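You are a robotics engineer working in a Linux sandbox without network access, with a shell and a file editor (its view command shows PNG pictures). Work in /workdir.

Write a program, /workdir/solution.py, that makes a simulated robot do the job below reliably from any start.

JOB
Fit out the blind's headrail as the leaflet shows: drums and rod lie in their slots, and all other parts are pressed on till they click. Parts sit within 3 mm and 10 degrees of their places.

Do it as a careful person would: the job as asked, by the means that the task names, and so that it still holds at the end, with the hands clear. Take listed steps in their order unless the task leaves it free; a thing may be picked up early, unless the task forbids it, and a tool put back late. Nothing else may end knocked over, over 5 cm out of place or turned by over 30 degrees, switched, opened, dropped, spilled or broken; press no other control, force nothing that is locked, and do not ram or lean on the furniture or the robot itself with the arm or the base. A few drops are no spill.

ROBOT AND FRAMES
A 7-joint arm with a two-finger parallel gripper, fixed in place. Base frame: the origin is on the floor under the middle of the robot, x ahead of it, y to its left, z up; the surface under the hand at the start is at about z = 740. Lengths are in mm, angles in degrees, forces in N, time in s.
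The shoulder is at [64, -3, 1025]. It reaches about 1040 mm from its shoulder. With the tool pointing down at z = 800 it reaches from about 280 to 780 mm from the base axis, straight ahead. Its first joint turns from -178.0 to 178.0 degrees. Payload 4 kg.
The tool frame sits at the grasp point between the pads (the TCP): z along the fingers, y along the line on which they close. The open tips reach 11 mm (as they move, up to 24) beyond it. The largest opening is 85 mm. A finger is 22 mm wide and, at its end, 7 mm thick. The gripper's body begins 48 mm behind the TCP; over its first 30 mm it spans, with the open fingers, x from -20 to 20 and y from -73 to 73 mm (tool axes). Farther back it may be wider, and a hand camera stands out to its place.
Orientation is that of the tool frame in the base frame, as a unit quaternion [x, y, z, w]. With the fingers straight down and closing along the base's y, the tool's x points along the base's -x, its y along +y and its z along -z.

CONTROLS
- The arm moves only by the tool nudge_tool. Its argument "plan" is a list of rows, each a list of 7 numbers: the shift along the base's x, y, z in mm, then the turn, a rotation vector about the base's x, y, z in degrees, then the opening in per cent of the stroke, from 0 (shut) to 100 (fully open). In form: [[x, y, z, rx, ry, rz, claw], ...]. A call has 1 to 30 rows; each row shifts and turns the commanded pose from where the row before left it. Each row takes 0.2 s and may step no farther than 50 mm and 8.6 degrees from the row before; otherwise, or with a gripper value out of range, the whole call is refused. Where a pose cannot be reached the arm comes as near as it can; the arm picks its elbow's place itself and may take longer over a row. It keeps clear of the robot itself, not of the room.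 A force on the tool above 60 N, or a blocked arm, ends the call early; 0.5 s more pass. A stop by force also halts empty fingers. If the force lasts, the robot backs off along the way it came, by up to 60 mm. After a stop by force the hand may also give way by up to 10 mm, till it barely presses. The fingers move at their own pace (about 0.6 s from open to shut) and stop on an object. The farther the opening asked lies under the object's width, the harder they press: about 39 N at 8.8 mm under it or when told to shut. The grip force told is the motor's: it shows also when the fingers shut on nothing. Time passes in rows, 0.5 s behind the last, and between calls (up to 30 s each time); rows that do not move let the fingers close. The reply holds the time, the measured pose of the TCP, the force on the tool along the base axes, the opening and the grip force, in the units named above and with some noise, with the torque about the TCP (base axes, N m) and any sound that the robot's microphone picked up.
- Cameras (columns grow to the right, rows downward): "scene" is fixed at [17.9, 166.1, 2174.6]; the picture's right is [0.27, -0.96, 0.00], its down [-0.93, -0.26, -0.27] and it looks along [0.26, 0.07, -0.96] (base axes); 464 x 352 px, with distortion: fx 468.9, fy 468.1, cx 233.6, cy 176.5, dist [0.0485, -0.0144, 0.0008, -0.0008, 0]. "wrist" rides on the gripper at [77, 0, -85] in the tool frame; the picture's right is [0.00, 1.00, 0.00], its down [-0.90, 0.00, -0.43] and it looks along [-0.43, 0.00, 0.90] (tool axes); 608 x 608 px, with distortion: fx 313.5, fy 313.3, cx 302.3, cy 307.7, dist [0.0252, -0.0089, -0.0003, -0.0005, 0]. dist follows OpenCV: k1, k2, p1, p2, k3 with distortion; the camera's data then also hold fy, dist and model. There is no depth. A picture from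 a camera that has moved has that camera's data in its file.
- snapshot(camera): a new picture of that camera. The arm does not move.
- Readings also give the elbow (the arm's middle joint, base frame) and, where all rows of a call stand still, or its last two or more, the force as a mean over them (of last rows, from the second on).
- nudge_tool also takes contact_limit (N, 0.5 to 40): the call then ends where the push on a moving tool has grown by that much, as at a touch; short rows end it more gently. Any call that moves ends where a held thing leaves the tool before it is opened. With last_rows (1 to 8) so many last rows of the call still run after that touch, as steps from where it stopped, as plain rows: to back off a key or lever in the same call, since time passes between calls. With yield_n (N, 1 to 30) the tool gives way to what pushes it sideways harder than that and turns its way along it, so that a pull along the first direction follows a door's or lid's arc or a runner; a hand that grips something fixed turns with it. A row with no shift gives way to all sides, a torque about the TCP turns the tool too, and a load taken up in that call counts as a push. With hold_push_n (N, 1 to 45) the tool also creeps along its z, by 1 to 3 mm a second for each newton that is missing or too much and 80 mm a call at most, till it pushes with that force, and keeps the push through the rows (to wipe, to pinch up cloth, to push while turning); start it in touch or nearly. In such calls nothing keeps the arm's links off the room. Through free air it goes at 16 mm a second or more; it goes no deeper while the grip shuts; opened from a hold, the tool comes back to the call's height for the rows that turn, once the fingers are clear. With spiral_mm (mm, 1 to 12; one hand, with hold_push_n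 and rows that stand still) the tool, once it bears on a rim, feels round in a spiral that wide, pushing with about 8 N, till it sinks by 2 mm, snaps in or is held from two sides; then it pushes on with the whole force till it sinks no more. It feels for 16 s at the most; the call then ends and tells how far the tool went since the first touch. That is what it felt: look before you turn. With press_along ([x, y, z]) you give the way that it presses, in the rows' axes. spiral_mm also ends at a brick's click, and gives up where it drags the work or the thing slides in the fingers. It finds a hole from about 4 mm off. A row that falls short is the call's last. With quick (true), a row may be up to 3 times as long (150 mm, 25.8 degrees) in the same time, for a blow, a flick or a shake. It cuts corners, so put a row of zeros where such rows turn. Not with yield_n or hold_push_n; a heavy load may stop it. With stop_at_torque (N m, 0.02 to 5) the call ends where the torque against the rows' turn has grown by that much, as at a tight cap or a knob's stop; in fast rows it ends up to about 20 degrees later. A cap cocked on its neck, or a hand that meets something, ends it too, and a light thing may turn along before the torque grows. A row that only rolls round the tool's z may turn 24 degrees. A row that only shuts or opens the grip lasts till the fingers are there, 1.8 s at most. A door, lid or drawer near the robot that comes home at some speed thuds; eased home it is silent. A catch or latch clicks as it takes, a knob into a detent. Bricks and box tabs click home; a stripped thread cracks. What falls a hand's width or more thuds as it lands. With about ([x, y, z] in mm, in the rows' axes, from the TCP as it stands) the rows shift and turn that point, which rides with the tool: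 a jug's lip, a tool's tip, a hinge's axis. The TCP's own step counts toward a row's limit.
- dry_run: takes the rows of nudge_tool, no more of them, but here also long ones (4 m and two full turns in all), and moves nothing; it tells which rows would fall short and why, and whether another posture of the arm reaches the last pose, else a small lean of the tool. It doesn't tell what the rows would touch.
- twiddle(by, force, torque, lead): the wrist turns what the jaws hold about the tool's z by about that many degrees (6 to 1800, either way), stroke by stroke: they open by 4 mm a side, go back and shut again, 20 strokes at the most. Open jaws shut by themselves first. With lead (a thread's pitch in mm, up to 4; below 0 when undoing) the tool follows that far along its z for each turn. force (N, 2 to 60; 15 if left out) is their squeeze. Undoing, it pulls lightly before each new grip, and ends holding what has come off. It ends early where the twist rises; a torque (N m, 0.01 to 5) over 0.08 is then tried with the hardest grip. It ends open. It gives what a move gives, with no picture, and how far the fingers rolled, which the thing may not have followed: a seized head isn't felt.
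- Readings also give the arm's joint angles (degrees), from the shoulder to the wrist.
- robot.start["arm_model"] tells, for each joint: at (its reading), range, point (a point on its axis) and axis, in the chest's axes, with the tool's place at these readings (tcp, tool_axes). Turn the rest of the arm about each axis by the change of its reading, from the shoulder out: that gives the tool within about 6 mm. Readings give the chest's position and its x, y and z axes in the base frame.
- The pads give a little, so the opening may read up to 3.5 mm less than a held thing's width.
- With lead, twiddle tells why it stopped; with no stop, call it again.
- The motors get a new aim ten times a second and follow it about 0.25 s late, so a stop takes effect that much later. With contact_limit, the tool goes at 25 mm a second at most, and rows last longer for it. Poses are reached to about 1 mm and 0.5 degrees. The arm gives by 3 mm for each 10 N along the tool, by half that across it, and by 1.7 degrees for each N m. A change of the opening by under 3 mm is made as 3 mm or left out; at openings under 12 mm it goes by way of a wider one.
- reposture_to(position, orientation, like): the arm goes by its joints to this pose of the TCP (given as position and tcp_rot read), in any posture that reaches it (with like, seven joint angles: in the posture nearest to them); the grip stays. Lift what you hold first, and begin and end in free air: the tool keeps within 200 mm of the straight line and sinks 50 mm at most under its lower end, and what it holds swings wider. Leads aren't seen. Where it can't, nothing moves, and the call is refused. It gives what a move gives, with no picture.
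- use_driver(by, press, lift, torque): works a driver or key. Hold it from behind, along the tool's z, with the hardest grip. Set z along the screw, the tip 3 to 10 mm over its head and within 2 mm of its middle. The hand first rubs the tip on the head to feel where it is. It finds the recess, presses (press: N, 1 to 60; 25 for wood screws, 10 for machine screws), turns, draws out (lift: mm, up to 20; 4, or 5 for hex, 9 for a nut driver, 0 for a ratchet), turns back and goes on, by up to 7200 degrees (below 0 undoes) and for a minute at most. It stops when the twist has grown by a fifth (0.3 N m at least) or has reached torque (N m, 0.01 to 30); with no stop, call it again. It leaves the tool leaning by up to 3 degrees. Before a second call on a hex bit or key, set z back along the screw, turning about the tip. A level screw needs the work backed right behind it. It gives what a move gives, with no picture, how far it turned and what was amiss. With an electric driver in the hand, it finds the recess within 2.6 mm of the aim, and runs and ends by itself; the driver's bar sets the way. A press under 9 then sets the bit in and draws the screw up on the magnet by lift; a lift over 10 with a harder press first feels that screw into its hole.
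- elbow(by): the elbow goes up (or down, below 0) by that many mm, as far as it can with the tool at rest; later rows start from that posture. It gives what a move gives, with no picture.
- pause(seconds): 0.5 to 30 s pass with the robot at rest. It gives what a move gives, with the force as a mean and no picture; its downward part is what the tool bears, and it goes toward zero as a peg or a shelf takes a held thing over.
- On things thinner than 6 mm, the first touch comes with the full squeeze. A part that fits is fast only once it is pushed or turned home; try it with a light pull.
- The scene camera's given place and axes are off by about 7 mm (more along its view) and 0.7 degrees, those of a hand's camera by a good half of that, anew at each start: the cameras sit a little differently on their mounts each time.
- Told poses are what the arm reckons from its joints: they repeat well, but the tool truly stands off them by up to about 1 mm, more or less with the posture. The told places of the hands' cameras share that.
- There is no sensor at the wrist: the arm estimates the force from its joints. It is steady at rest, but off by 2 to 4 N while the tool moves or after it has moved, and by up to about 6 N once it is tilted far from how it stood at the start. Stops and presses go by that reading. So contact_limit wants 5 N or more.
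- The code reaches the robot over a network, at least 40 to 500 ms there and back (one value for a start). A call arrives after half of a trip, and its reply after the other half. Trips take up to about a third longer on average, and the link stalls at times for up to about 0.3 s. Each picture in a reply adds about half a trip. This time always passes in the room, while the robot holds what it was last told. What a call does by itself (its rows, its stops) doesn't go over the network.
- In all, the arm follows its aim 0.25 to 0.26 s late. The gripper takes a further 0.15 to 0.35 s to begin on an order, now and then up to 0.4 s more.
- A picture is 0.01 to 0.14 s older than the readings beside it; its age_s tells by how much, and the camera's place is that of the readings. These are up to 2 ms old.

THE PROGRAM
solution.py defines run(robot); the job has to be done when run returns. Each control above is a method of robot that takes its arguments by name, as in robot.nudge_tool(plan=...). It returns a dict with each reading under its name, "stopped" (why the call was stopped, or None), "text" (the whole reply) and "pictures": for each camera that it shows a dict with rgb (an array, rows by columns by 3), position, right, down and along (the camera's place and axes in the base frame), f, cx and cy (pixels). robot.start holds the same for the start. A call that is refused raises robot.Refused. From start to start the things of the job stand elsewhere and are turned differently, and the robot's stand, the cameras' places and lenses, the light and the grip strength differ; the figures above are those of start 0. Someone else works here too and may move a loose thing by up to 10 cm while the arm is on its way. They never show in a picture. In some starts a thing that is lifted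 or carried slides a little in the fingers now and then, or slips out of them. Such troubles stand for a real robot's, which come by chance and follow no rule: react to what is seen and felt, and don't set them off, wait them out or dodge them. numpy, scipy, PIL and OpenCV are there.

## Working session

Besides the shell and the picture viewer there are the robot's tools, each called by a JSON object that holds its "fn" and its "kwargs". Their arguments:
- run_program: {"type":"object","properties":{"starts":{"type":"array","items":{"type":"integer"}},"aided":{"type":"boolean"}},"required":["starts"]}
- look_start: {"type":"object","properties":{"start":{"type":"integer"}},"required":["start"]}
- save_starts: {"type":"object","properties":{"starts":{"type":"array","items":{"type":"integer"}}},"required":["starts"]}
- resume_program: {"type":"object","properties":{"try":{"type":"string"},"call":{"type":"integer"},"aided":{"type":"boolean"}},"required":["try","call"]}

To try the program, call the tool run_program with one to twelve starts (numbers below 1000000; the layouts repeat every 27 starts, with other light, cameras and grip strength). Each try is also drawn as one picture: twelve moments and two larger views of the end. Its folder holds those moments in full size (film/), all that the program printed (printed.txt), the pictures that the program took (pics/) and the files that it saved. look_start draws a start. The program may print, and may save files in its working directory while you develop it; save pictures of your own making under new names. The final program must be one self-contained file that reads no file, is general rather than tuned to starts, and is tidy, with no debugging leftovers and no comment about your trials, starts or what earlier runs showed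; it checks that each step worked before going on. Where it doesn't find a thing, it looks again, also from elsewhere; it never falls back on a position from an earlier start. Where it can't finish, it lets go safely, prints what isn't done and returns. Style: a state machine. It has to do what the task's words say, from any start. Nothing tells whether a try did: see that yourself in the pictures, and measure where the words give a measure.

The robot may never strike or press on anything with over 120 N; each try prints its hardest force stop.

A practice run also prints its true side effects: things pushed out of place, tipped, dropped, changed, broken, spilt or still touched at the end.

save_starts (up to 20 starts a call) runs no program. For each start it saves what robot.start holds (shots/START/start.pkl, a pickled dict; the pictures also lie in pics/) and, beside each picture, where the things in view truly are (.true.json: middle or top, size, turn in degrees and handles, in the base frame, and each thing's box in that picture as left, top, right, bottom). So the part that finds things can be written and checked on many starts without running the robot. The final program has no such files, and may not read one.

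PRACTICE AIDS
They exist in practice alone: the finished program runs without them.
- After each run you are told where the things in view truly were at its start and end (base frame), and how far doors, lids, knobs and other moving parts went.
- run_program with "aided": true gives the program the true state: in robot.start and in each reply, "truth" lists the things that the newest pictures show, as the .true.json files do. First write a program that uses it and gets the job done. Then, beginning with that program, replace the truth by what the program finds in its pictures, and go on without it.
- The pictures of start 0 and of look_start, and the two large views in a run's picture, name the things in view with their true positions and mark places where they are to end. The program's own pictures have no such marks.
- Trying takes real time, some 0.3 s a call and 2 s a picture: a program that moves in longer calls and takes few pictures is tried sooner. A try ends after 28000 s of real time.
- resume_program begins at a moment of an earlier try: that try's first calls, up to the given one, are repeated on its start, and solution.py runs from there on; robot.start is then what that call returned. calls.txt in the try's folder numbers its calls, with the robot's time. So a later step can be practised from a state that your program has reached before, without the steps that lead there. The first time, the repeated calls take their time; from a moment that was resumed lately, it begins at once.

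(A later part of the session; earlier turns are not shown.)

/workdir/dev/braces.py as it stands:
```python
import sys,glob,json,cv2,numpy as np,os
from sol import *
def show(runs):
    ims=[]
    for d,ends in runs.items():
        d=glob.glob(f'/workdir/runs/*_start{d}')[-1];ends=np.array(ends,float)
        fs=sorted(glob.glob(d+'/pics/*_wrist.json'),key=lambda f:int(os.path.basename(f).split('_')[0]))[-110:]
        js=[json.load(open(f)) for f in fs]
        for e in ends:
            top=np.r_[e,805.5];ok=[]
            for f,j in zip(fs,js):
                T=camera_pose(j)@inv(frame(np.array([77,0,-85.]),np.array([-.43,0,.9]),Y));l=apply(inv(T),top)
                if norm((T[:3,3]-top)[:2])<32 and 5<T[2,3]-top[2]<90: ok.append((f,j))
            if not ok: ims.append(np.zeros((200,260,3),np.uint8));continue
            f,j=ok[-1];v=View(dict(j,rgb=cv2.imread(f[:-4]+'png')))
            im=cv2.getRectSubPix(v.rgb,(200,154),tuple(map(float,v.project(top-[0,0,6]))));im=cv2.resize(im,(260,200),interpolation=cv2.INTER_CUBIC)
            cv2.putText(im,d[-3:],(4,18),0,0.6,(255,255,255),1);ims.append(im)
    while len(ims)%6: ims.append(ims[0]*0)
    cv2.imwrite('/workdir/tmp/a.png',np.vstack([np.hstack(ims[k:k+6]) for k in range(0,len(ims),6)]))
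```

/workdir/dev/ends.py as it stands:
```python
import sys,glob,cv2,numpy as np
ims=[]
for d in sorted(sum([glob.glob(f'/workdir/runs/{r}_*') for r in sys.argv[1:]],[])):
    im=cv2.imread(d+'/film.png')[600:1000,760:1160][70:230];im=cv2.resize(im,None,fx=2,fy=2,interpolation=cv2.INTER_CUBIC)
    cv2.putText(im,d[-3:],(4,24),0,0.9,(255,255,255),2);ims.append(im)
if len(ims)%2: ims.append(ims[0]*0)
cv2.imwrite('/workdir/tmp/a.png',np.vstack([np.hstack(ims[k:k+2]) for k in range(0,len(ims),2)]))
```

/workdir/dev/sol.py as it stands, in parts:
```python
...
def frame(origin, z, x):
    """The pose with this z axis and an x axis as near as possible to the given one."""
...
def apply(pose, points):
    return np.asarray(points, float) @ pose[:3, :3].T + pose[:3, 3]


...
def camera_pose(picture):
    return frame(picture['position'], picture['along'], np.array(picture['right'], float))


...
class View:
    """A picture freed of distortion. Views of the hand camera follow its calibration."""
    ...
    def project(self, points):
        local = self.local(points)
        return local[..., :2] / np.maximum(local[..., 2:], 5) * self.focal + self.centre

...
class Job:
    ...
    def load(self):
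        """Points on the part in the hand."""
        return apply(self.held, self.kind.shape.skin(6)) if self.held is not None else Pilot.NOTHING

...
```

{"fn": "run_program", "kwargs": {"starts": [234,235,236,237,238,239,240]}}

```text
start 234: the program ran to its end; ended at 1994 s after 1024 calls; force stops 0; side effects: none; picture: runs/040_start234/film.png
truly, at the start (base frame, mm): ladder drum middle [264.0, -717.0, 753.0], turned -121.0 degrees; ladder drum middle [141.0, -456.0, 753.0], turned -3.0 degrees; ladder drum middle [415.0, -425.0, 753.0], turned -29.0 degrees; tilt rod middle [404.0, -518.0, 759.0], turned -135.0 degrees; drum cradle middle [606.0, -341.0, 755.0], turned -52.0 degrees; drum cradle middle [582.0, -65.0, 755.0], turned 24.0 degrees; drum cradle middle [206.0, -362.0, 755.0], turned 157.0 degrees; tilt gear middle [512.0, -337.0, 755.0], turned 115.0 degrees; cord lock middle [-13.0, -563.0, 756.0], turned 21.0 degrees; drum clip middle [262.0, -304.0, 752.0], turned 170.0 degrees; drum clip middle [341.0, -175.0, 752.0], turned -103.0 degrees; drum clip middle [324.0, -246.0, 752.0], turned -89.0 degrees; end brace middle [476.0, -203.0, 747.0], turned -180.0 degrees; end brace middle [75.0, -619.0, 747.0], turned -106.0 degrees; valance hook middle [192.0, -731.0, 750.0], turned -80.0 degrees; valance hook middle [185.0, -662.0, 750.0], turned 2.0 degrees
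truly, at the end (base frame, mm): ladder drum middle [219.0, -552.0, 780.0], turned -135.0 degrees; ladder drum middle [329.0, -442.0, 780.0], turned 45.0 degrees; ladder drum middle [439.0, -332.0, 780.0], turned 45.0 degrees; tilt rod middle [337.0, -434.0, 779.0], turned -135.0 degrees; drum cradle middle [438.0, -332.0, 773.0], turned -135.0 degrees; drum cradle middle [219.0, -552.0, 773.0], turned 45.0 degrees; drum cradle middle [329.0, -442.0, 773.0], turned -135.0 degrees; tilt gear middle [486.0, -285.0, 781.0], turned -135.0 degrees; cord lock middle [170.0, -600.0, 781.0], turned -135.0 degrees; drum clip middle [329.0, -442.0, 792.0], turned 45.0 degrees; drum clip middle [219.0, -552.0, 792.0], turned 45.0 degrees; drum clip middle [439.0, -332.0, 792.0], turned 45.0 degrees; end brace middle [519.0, -252.0, 782.0], turned 45.0 degrees; end brace middle [138.0, -632.0, 782.0], turned 45.0 degrees; valance hook middle [443.0, -280.0, 793.0], turned -135.0 degrees; valance hook middle [340.0, -383.0, 793.0], turned -135.0 degrees
drum cradle: the fingers did not shut on it as planned

start 235: the program ran to its end; ended at 2067 s after 957 calls; force stops 0; side effects: none; picture: runs/040_start235/film.png
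truly, at the start (base frame, mm): ladder drum middle [580.0, 86.0, 753.0], turned -16.0 degrees; ladder drum middle [543.0, 149.0, 753.0], turned -54.0 degrees; ladder drum middle [615.0, 15.0, 753.0], turned 64.0 degrees; tilt rod middle [481.0, 474.0, 758.0], turned -39.0 degrees; drum cradle middle [67.0, 523.0, 755.0], turned -135.0 degrees; drum cradle middle [218.0, 731.0, 755.0], turned -174.0 degrees; drum cradle middle [314.0, 266.0, 755.0], turned -165.0 degrees; tilt gear middle [144.0, 473.0, 755.0], turned -151.0 degrees; cord lock middle [761.0, 167.0, 756.0], turned -41.0 degrees; drum clip middle [398.0, 697.0, 752.0], turned -3.0 degrees; drum clip middle [273.0, 397.0, 752.0], turned 91.0 degrees; drum clip middle [54.0, 619.0, 752.0], turned 0.0 degrees; end brace middle [316.0, 646.0, 747.0], turned -89.0 degrees; end brace middle [382.0, 218.0, 747.0], turned 86.0 degrees; valance hook middle [684.0, 87.0, 750.0], turned -65.0 degrees; valance hook middle [741.0, 263.0, 750.0], turned -87.0 degrees
truly, at the end (base frame, mm): ladder drum middle [442.0, 400.0, 780.0], turned -45.0 degrees; ladder drum middle [332.0, 510.0, 780.0], turned -45.0 degrees; ladder drum middle [552.0, 290.0, 780.0], turned 135.0 degrees; tilt rod middle [433.0, 409.0, 779.0], turned -45.0 degrees; drum cradle middle [442.0, 400.0, 773.0], turned -45.0 degrees; drum cradle middle [552.0, 290.0, 773.0], turned 135.0 degrees; drum cradle middle [332.0, 509.0, 773.0], turned 135.0 degrees; tilt gear middle [285.0, 556.0, 781.0], turned -45.0 degrees; cord lock middle [600.0, 241.0, 781.0], turned -45.0 degrees; drum clip middle [442.0, 400.0, 792.0], turned -45.0 degrees; drum clip middle [332.0, 510.0, 792.0], turned -45.0 degrees; drum clip middle [552.0, 290.0, 792.0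], turned -45.0 degrees; end brace middle [252.0, 590.0, 782.0], turned -45.0 degrees; end brace middle [632.0, 209.0, 782.0], turned -45.0 degrees; valance hook middle [556.0, 238.0, 793.0], turned -45.0 degrees; valance hook middle [383.0, 411.0, 793.0], turned -45.0 degrees

start 236: the program ran to its end; ended at 2147 s after 1010 calls; force stops 0; side effects: none; picture: runs/040_start236/film.png
truly, at the start (base frame, mm): ladder drum middle [351.0, 174.0, 753.0], turned 123.0 degrees; ladder drum middle [296.0, 345.0, 753.0], turned -81.0 degrees; ladder drum middle [291.0, 212.0, 753.0], turned -166.0 degrees; tilt rod middle [447.0, 475.0, 759.0], turned -45.0 degrees; drum cradle middle [114.0, 787.0, 755.0], turned -2.0 degrees; drum cradle middle [364.0, 316.0, 755.0], turned -156.0 degrees; drum cradle middle [91.0, 588.0, 755.0], turned -171.0 degrees; tilt gear middle [231.0, 663.0, 755.0], turned -81.0 degrees; cord lock middle [658.0, 253.0, 756.0], turned -11.0 degrees; drum clip middle [385.0, 473.0, 752.0], turned 92.0 degrees; drum clip middle [145.0, 486.0, 752.0], turned -128.0 degrees; drum clip middle [216.0, 805.0, 752.0], turned 130.0 degrees; end brace middle [236.0, 397.0, 747.0], turned -169.0 degrees; end brace middle [119.0, 393.0, 747.0], turned -154.0 degrees; valance hook middle [823.0, 173.0, 750.0], turned 41.0 degrees; valance hook middle [446.0, 176.0, 750.0], turned 118.0 degrees
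truly, at the end (base frame, mm): ladder drum middle [481.0, 290.0, 780.0], turned 135.0 degrees; ladder drum middle [261.0, 510.0, 780.0], turned -45.0 degrees; ladder drum middle [372.0, 400.0, 780.0], turned 135.0 degrees; tilt rod middle [362.0, 409.0, 779.0], turned -45.0 degrees; drum cradle middle [481.0, 290.0, 773.0], turned -45.0 degrees; drum cradle middle [371.0, 400.0, 773.0], turned 135.0 degrees; drum cradle middle [262.0, 509.0, 773.0], turned 135.0 degrees; tilt gear middle [214.0, 556.0, 781.0], turned -45.0 degrees; cord lock middle [530.0, 241.0, 781.0], turned -45.0 degrees; drum clip middle [372.0, 400.0, 792.0], turned -45.0 degrees; drum clip middle [261.0, 510.0, 792.0], turned -45.0 degrees; drum clip middle [481.0, 290.0, 792.0], turned -45.0 degrees; end brace middle [181.0, 590.0, 782.0], turned -45.0 degrees; end brace middle [561.0, 209.0, 782.0], turned -45.0 degrees; valance hook middle [485.0, 238.0, 793.0], turned -45.0 degrees; valance hook middle [210.0, 514.0, 793.0], turned -45.0 degrees
drum cradle: it has moved
valance hook: it slipped out of the fingers
valance hook: it slipped out of the fingers

start 237: the program ran to its end; ended at 1841 s after 910 calls; force stops 0; side effects: none; picture: runs/040_start237/film.png
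truly, at the start (base frame, mm): ladder drum middle [549.0, -155.0, 753.0], turned 24.0 degrees; ladder drum middle [665.0, -284.0, 753.0], turned 124.0 degrees; ladder drum middle [617.0, -438.0, 753.0], turned 178.0 degrees; tilt rod middle [752.0, 20.0, 759.0], turned -90.0 degrees; drum cradle middle [518.0, 111.0, 755.0], turned -179.0 degrees; drum cradle middle [595.0, 462.0, 755.0], turned -71.0 degrees; drum cradle middle [511.0, 193.0, 755.0], turned 104.0 degrees; tilt gear middle [715.0, 400.0, 755.0], turned 70.0 degrees; cord lock middle [471.0, -145.0, 756.0], turned 165.0 degrees; drum clip middle [552.0, 337.0, 752.0], turned -84.0 degrees; drum clip middle [796.0, 78.0, 752.0], turned 110.0 degrees; drum clip middle [566.0, 260.0, 752.0], turned 175.0 degrees; end brace middle [547.0, 10.0, 747.0], turned -39.0 degrees; end brace middle [431.0, 74.0, 747.0], turned 57.0 degrees; valance hook middle [442.0, 1.0, 750.0], turned 179.0 degrees; valance hook middle [698.0, -165.0, 750.0], turned 102.0 degrees
truly, at the end (base frame, mm): ladder drum middle [645.0, 176.0, 780.0], turned 90.0 degrees; ladder drum middle [646.0, 20.0, 780.0], turned 90.0 degrees; ladder drum middle [646.0, -136.0, 780.0], turned 90.0 degrees; tilt rod middle [646.0, 34.0, 779.0], turned -90.0 degrees; drum cradle middle [645.0, 20.0, 773.0], turned -90.0 degrees; drum cradle middle [645.0, -135.0, 773.0], turned -90.0 degrees; drum cradle middle [645.0, 175.0, 773.0], turned 90.0 degrees; tilt gear middle [645.0, 242.0, 781.0], turned -90.0 degrees; cord lock middle [645.0, -204.0, 781.0], turned -90.0 degrees; drum clip middle [646.0, -136.0, 792.0], turned 90.0 degrees; drum clip middle [646.0, 20.0, 792.0], turned 90.0 degrees; drum clip middle [645.0, 176.0, 792.0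], turned 90.0 degrees; end brace middle [645.0, 289.0, 782.0], turned -90.0 degrees; end brace middle [645.0, -249.0, 782.0], turned 90.0 degrees; valance hook middle [611.0, 215.0, 793.0], turned -90.0 degrees; valance hook middle [611.0, 70.0, 793.0], turned -90.0 degrees

start 238: the program ran to its end; ended at 1951 s after 963 calls; force stops 0; side effects: none; picture: runs/040_start238/film.png
truly, at the start (base frame, mm): ladder drum middle [451.0, 145.0, 753.0], turned 128.0 degrees; ladder drum middle [378.0, 225.0, 753.0], turned 175.0 degrees; ladder drum middle [353.0, 346.0, 753.0], turned 160.0 degrees; tilt rod middle [518.0, 404.0, 759.0], turned -45.0 degrees; drum cradle middle [300.0, 287.0, 755.0], turned 61.0 degrees; drum cradle middle [134.0, 468.0, 755.0], turned -64.0 degrees; drum cradle middle [250.0, 434.0, 755.0], turned 32.0 degrees; tilt gear middle [187.0, 538.0, 755.0], turned -13.0 degrees; cord lock middle [745.0, 189.0, 756.0], turned -84.0 degrees; drum clip middle [268.0, 574.0, 752.0], turned -158.0 degrees; drum clip middle [309.0, 781.0, 752.0], turned -34.0 degrees; drum clip middle [99.0, 620.0, 752.0], turned 79.0 degrees; end brace middle [176.0, 358.0, 747.0], turned -148.0 degrees; end brace middle [76.0, 403.0, 747.0], turned -140.0 degrees; valance hook middle [701.0, 54.0, 750.0], turned 121.0 degrees; valance hook middle [529.0, -19.0, 750.0], turned -33.0 degrees
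truly, at the end (base frame, mm): ladder drum middle [552.0, 220.0, 780.0], turned 135.0 degrees; ladder drum middle [442.0, 330.0, 780.0], turned 135.0 degrees; ladder drum middle [332.0, 438.0, 780.0], turned 135.0 degrees; tilt rod middle [433.0, 338.0, 779.0], turned -45.0 degrees; drum cradle middle [332.0, 438.0, 773.0], turned 135.0 degrees; drum cradle middle [442.0, 329.0, 773.0], turned -45.0 degrees; drum cradle middle [552.0, 219.0, 773.0], turned -45.0 degrees; tilt gear middle [285.0, 486.0, 781.0], turned -46.0 degrees; cord lock middle [600.0, 170.0, 781.0], turned -45.0 degrees; drum clip middle [332.0, 438.0, 792.0], turned -45.0 degrees; drum clip middle [552.0, 220.0, 792.0], turned -45.0 degrees; drum clip middle [442.0, 330.0, 792.0], turned -45.0 degrees; end brace middle [252.0, 519.0, 782.0], turned -45.0 degrees; end brace middle [632.0, 139.0, 782.0], turned -45.0 degrees; valance hook middle [383.0, 340.0, 793.0], turned -45.0 degrees; valance hook middle [280.0, 443.0, 793.0], turned -45.0 degrees

start 239: the program ran to its end; ended at 1929 s after 935 calls; force stops 0; side effects: none; picture: runs/040_start239/film.png
truly, at the start (base frame, mm): ladder drum middle [290.0, -78.0, 753.0], turned -6.0 degrees; ladder drum middle [552.0, -60.0, 753.0], turned 152.0 degrees; ladder drum middle [378.0, -244.0, 753.0], turned -39.0 degrees; tilt rod middle [602.0, -130.0, 759.0], turned -90.0 degrees; drum cradle middle [413.0, -91.0, 755.0], turned 120.0 degrees; drum cradle middle [444.0, 123.0, 755.0], turned -179.0 degrees; drum cradle middle [572.0, 239.0, 755.0], turned -13.0 degrees; tilt gear middle [364.0, 100.0, 755.0], turned -179.0 degrees; cord lock middle [373.0, -325.0, 756.0], turned 142.0 degrees; drum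 clip middle [702.0, 103.0, 752.0], turned 151.0 degrees; drum clip middle [737.0, 186.0, 752.0], turned 163.0 degrees; drum clip middle [608.0, 134.0, 752.0], turned -91.0 degrees; end brace middle [493.0, 238.0, 747.0], turned -46.0 degrees; end brace middle [318.0, 222.0, 747.0], turned 155.0 degrees; valance hook middle [428.0, -533.0, 750.0], turned 110.0 degrees; valance hook middle [457.0, -450.0, 750.0], turned -173.0 degrees
truly, at the end (base frame, mm): ladder drum middle [496.0, -285.0, 780.0], turned -90.0 degrees; ladder drum middle [495.0, 26.0, 780.0], turned 90.0 degrees; ladder drum middle [495.0, -130.0, 780.0], turned -90.0 degrees; tilt rod middle [495.0, -118.0, 779.0], turned -90.0 degrees; drum cradle middle [495.0, 25.0, 773.0], turned 90.0 degrees; drum cradle middle [495.0, -130.0, 773.0], turned 89.0 degrees; drum cradle middle [495.0, -285.0, 773.0], turned -90.0 degrees; tilt gear middle [495.0, 92.0, 781.0], turned -90.0 degrees; cord lock middle [495.0, -354.0, 781.0], turned -90.0 degrees; drum clip middle [495.0, -130.0, 792.0], turned -90.0 degrees; drum clip middle [496.0, -285.0, 792.0], turned -90.0 degrees; drum clip middle [495.0, 26.0, 792.0], turned 90.0 degrees; end brace middle [495.0, 139.0, 782.0], turned 90.0 degrees; end brace middle [495.0, -399.0, 782.0], turned -90.0 degrees; valance hook middle [462.0, -325.0, 793.0], turned -90.0 degrees; valance hook middle [462.0, -80.0, 793.0], turned -90.0 degrees

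start 240: the program ran to its end; ended at 1987 s after 1002 calls; force stops 0; side effects: none; picture: runs/040_start240/film.png
truly, at the start (base frame, mm): ladder drum middle [545.0, 144.0, 753.0], turned 176.0 degrees; ladder drum middle [276.0, 212.0, 753.0], turned 32.0 degrees; ladder drum middle [683.0, 104.0, 753.0], turned 140.0 degrees; tilt rod middle [482.0, 440.0, 759.0], turned -45.0 degrees; drum cradle middle [250.0, 285.0, 755.0], turned 164.0 degrees; drum cradle middle [219.0, 449.0, 755.0], turned -3.0 degrees; drum cradle middle [268.0, 632.0, 755.0], turned 131.0 degrees; tilt gear middle [73.0, 576.0, 755.0], turned 74.0 degrees; cord lock middle [716.0, 245.0, 756.0], turned 146.0 degrees; drum clip middle [263.0, 825.0, 752.0], turned -39.0 degrees; drum clip middle [127.0, 475.0, 752.0], turned 150.0 degrees; drum clip middle [297.0, 710.0, 752.0], turned -137.0 degrees; end brace middle [364.0, 261.0, 747.0], turned -71.0 degrees; end brace middle [281.0, 367.0, 747.0], turned -15.0 degrees; valance hook middle [431.0, 79.0, 750.0], turned 1.0 degrees; valance hook middle [651.0, 166.0, 750.0], turned 24.0 degrees
truly, at the end (base frame, mm): ladder drum middle [406.0, 365.0, 780.0], turned -45.0 degrees; ladder drum middle [297.0, 473.0, 780.0], turned -45.0 degrees; ladder drum middle [516.0, 256.0, 780.0], turned 135.0 degrees; tilt rod middle [398.0, 373.0, 779.0], turned -45.0 degrees; drum cradle middle [407.0, 364.0, 773.0], turned 135.0 degrees; drum cradle middle [297.0, 474.0, 773.0], turned -45.0 degrees; drum cradle middle [516.0, 255.0, 773.0], turned 135.0 degrees; tilt gear middle [250.0, 521.0, 781.0], turned -45.0 degrees; cord lock middle [565.0, 206.0, 781.0], turned 135.0 degrees; drum clip middle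 [516.0, 256.0, 792.0], turned -45.0 degrees; drum clip middle [297.0, 473.0, 792.0], turned -45.0 degrees; drum clip middle [406.0, 365.0, 792.0], turned -45.0 degrees; end brace middle [216.0, 554.0, 782.0], turned -45.0 degrees; end brace middle [597.0, 174.0, 782.0], turned 135.0 degrees; valance hook middle [245.0, 478.0, 793.0], turned -45.0 degrees; valance hook middle [348.0, 376.0, 793.0], turned -45.0 degrees
drum cradle: the fingers did not shut on it as planned
cord lock: it slipped out of the fingers
tilt rod: it slipped out of the fingers
tilt rod: it has moved in the fingers
drum clip: it slipped out of the fingers
```

```bash
cd /workdir/dev && export OMP_NUM_THREADS=1 && python3 ends.py 040 && cp ../tmp/a.png ../tmp/e40.png && python3 - <<'E'
from braces import *
show({234:[(519,-252),(138,-632)],235:[(252,590),(632,209)],236:[(181,590),(561,209)],237:[(645,289),(645,-249)],238:[(252,519),(632,139)],239:[(495,139),(495,-399)],240:[(216,554),(597,174)]})
E
cp ../tmp/a.png ../tmp/b40.png
```

```text
(no output)
```

View /workdir/tmp/e40.png

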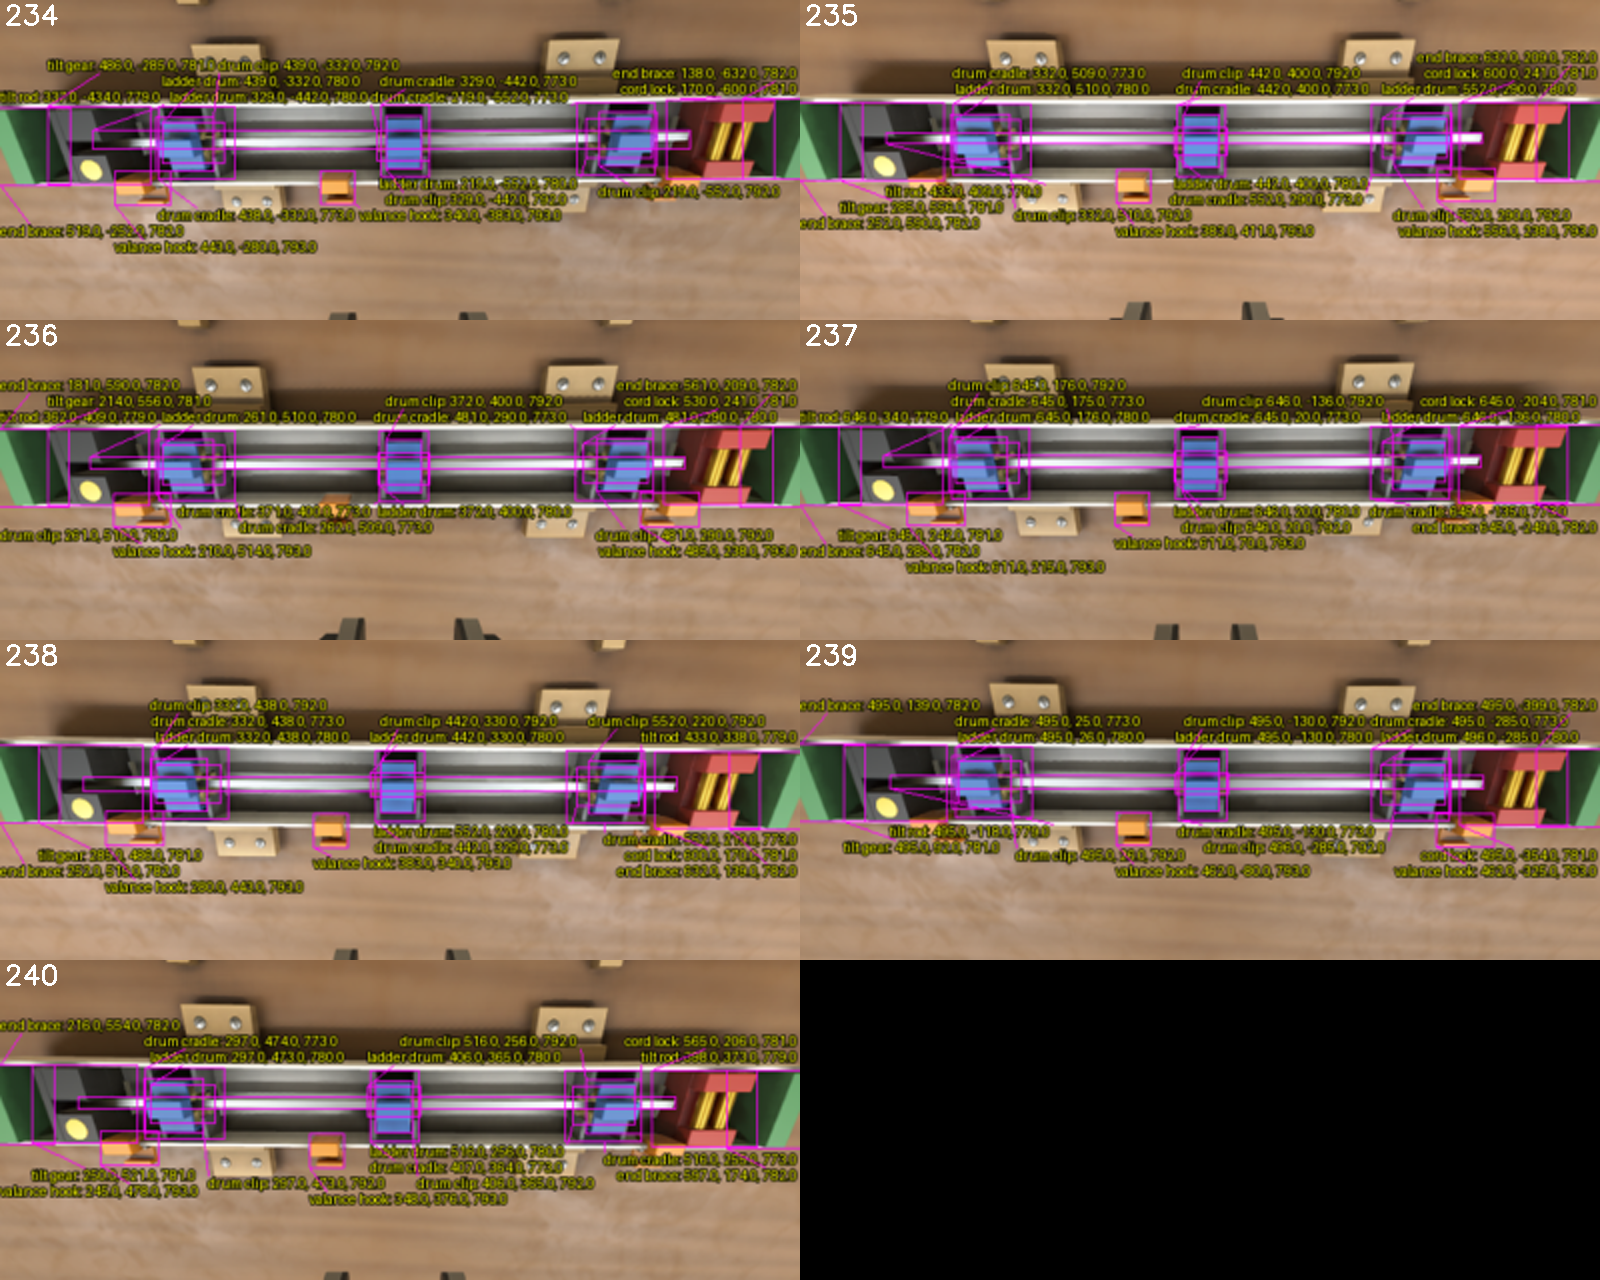

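View /workdir/tmp/b40.png

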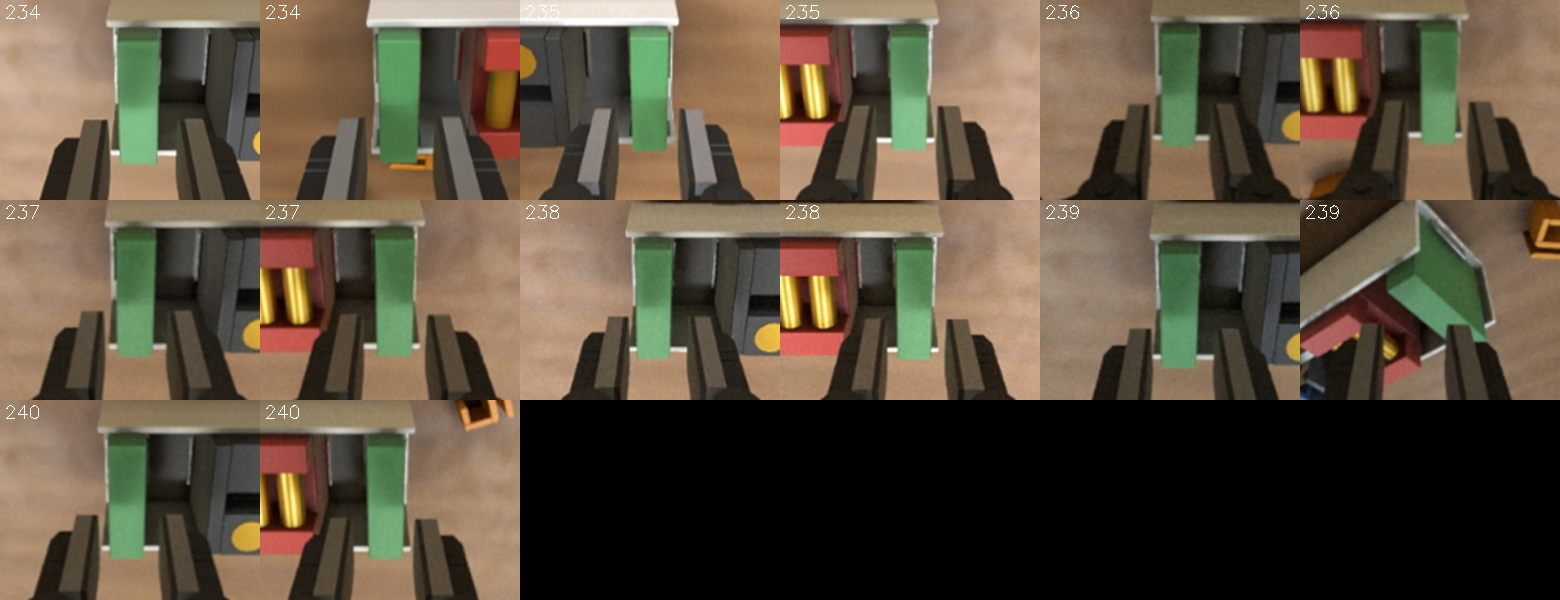

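```bash
cd /workdir/dev && export OMP_NUM_THREADS=1 && cat > hooks.py <<'E'
import glob,json,os,cv2,numpy as np
from sol import *
ENDS={227:[(595,389),(595,-149)],228:[(429,413),(809,33)],229:[(287,554),(668,174)],230:[(252,590),(632,209)],231:[(252,519),(632,139)],232:[(484,-358),(103,-738)],233:[(252,590),(632,209)],
234:[(519,-252),(138,-632)],235:[(252,590),(632,209)],236:[(181,590),(561,209)],237:[(645,289),(645,-249)],238:[(252,519),(632,139)],239:[(495,139),(495,-399)],240:[(216,554),(597,174)]}
UN={227:195,228:195,229:-195,230:-50,231:-195,232:195,233:-195,234:195,235:-195,236:-50,237:195,238:195,239:-195,240:195}
def crop(d,top,w,h,k):
    d=glob.glob(f'/workdir/runs/*_start{d}')[-1]
    fs=sorted(glob.glob(d+'/pics/*_wrist.json'),key=lambda f:int(os.path.basename(f).split('_')[0]))[-110:];ok=[]
    for f in fs:
        j=json.load(open(f));T=camera_pose(j)@inv(frame(np.array([77,0,-85.]),np.array([-.43,0,.9]),Y))
        if norm((T[:3,3]-top)[:2])<32 and 5<T[2,3]-top[2]<90: ok.append((f,j))
    f,j=ok[-1];v=View(dict(j,rgb=cv2.imread(f[:-4]+'png')))
    im=cv2.resize(cv2.getRectSubPix(v.rgb,(w,h),tuple(map(float,v.project(top-[0,0,6])))),None,fx=k,fy=k,interpolation=cv2.INTER_CUBIC)
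    cv2.putText(im,d[-3:],(4,18),0,0.6,(255,255,255),1);return im
ims=[]
for d,(a,b) in ENDS.items():
    a,b=np.r_[a,740.],np.r_[b,740.];rail=frame((a+b)/2,Z,b-a)
    ims.append(crop(d,apply(rail,[UN[d],-26.8,68]),150,150,2))
ims.append(crop(234,np.r_[138,-632,805.5],100,100,3)*0+cv2.resize(crop(234,np.r_[138,-632,805.5],150,150,4)[40:240,200:400],(300,300),interpolation=cv2.INTER_CUBIC))
cv2.imwrite('/workdir/tmp/a.png',np.vstack([np.hstack(ims[k:k+5]) for k in range(0,15,5)]))
E
python3 hooks.py; cd ..; cmp solution.py tmp/final_v25.py && cmp solution.py runs/040_start240/solution.py && echo same; cat runs/039_*/printed.txt runs/040_*/printed.txt | sort | uniq -c
```

```text
same
      1 cord lock: it does not lie where it was seen
      1 cord lock: it has moved
      1 cord lock: it slipped out of the fingers
      1 drum clip: it slipped out of the fingers
      1 drum clip: something is in the way
      1 drum cradle: it has moved
      3 drum cradle: the fingers did not shut on it as planned
      1 tilt rod: it has moved in the fingers
      1 tilt rod: it slipped out of the fingers
      4 valance hook: it slipped out of the fingers
      1 valance hook: something is in the way
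      1 valance hook: the hand cannot get round it
```

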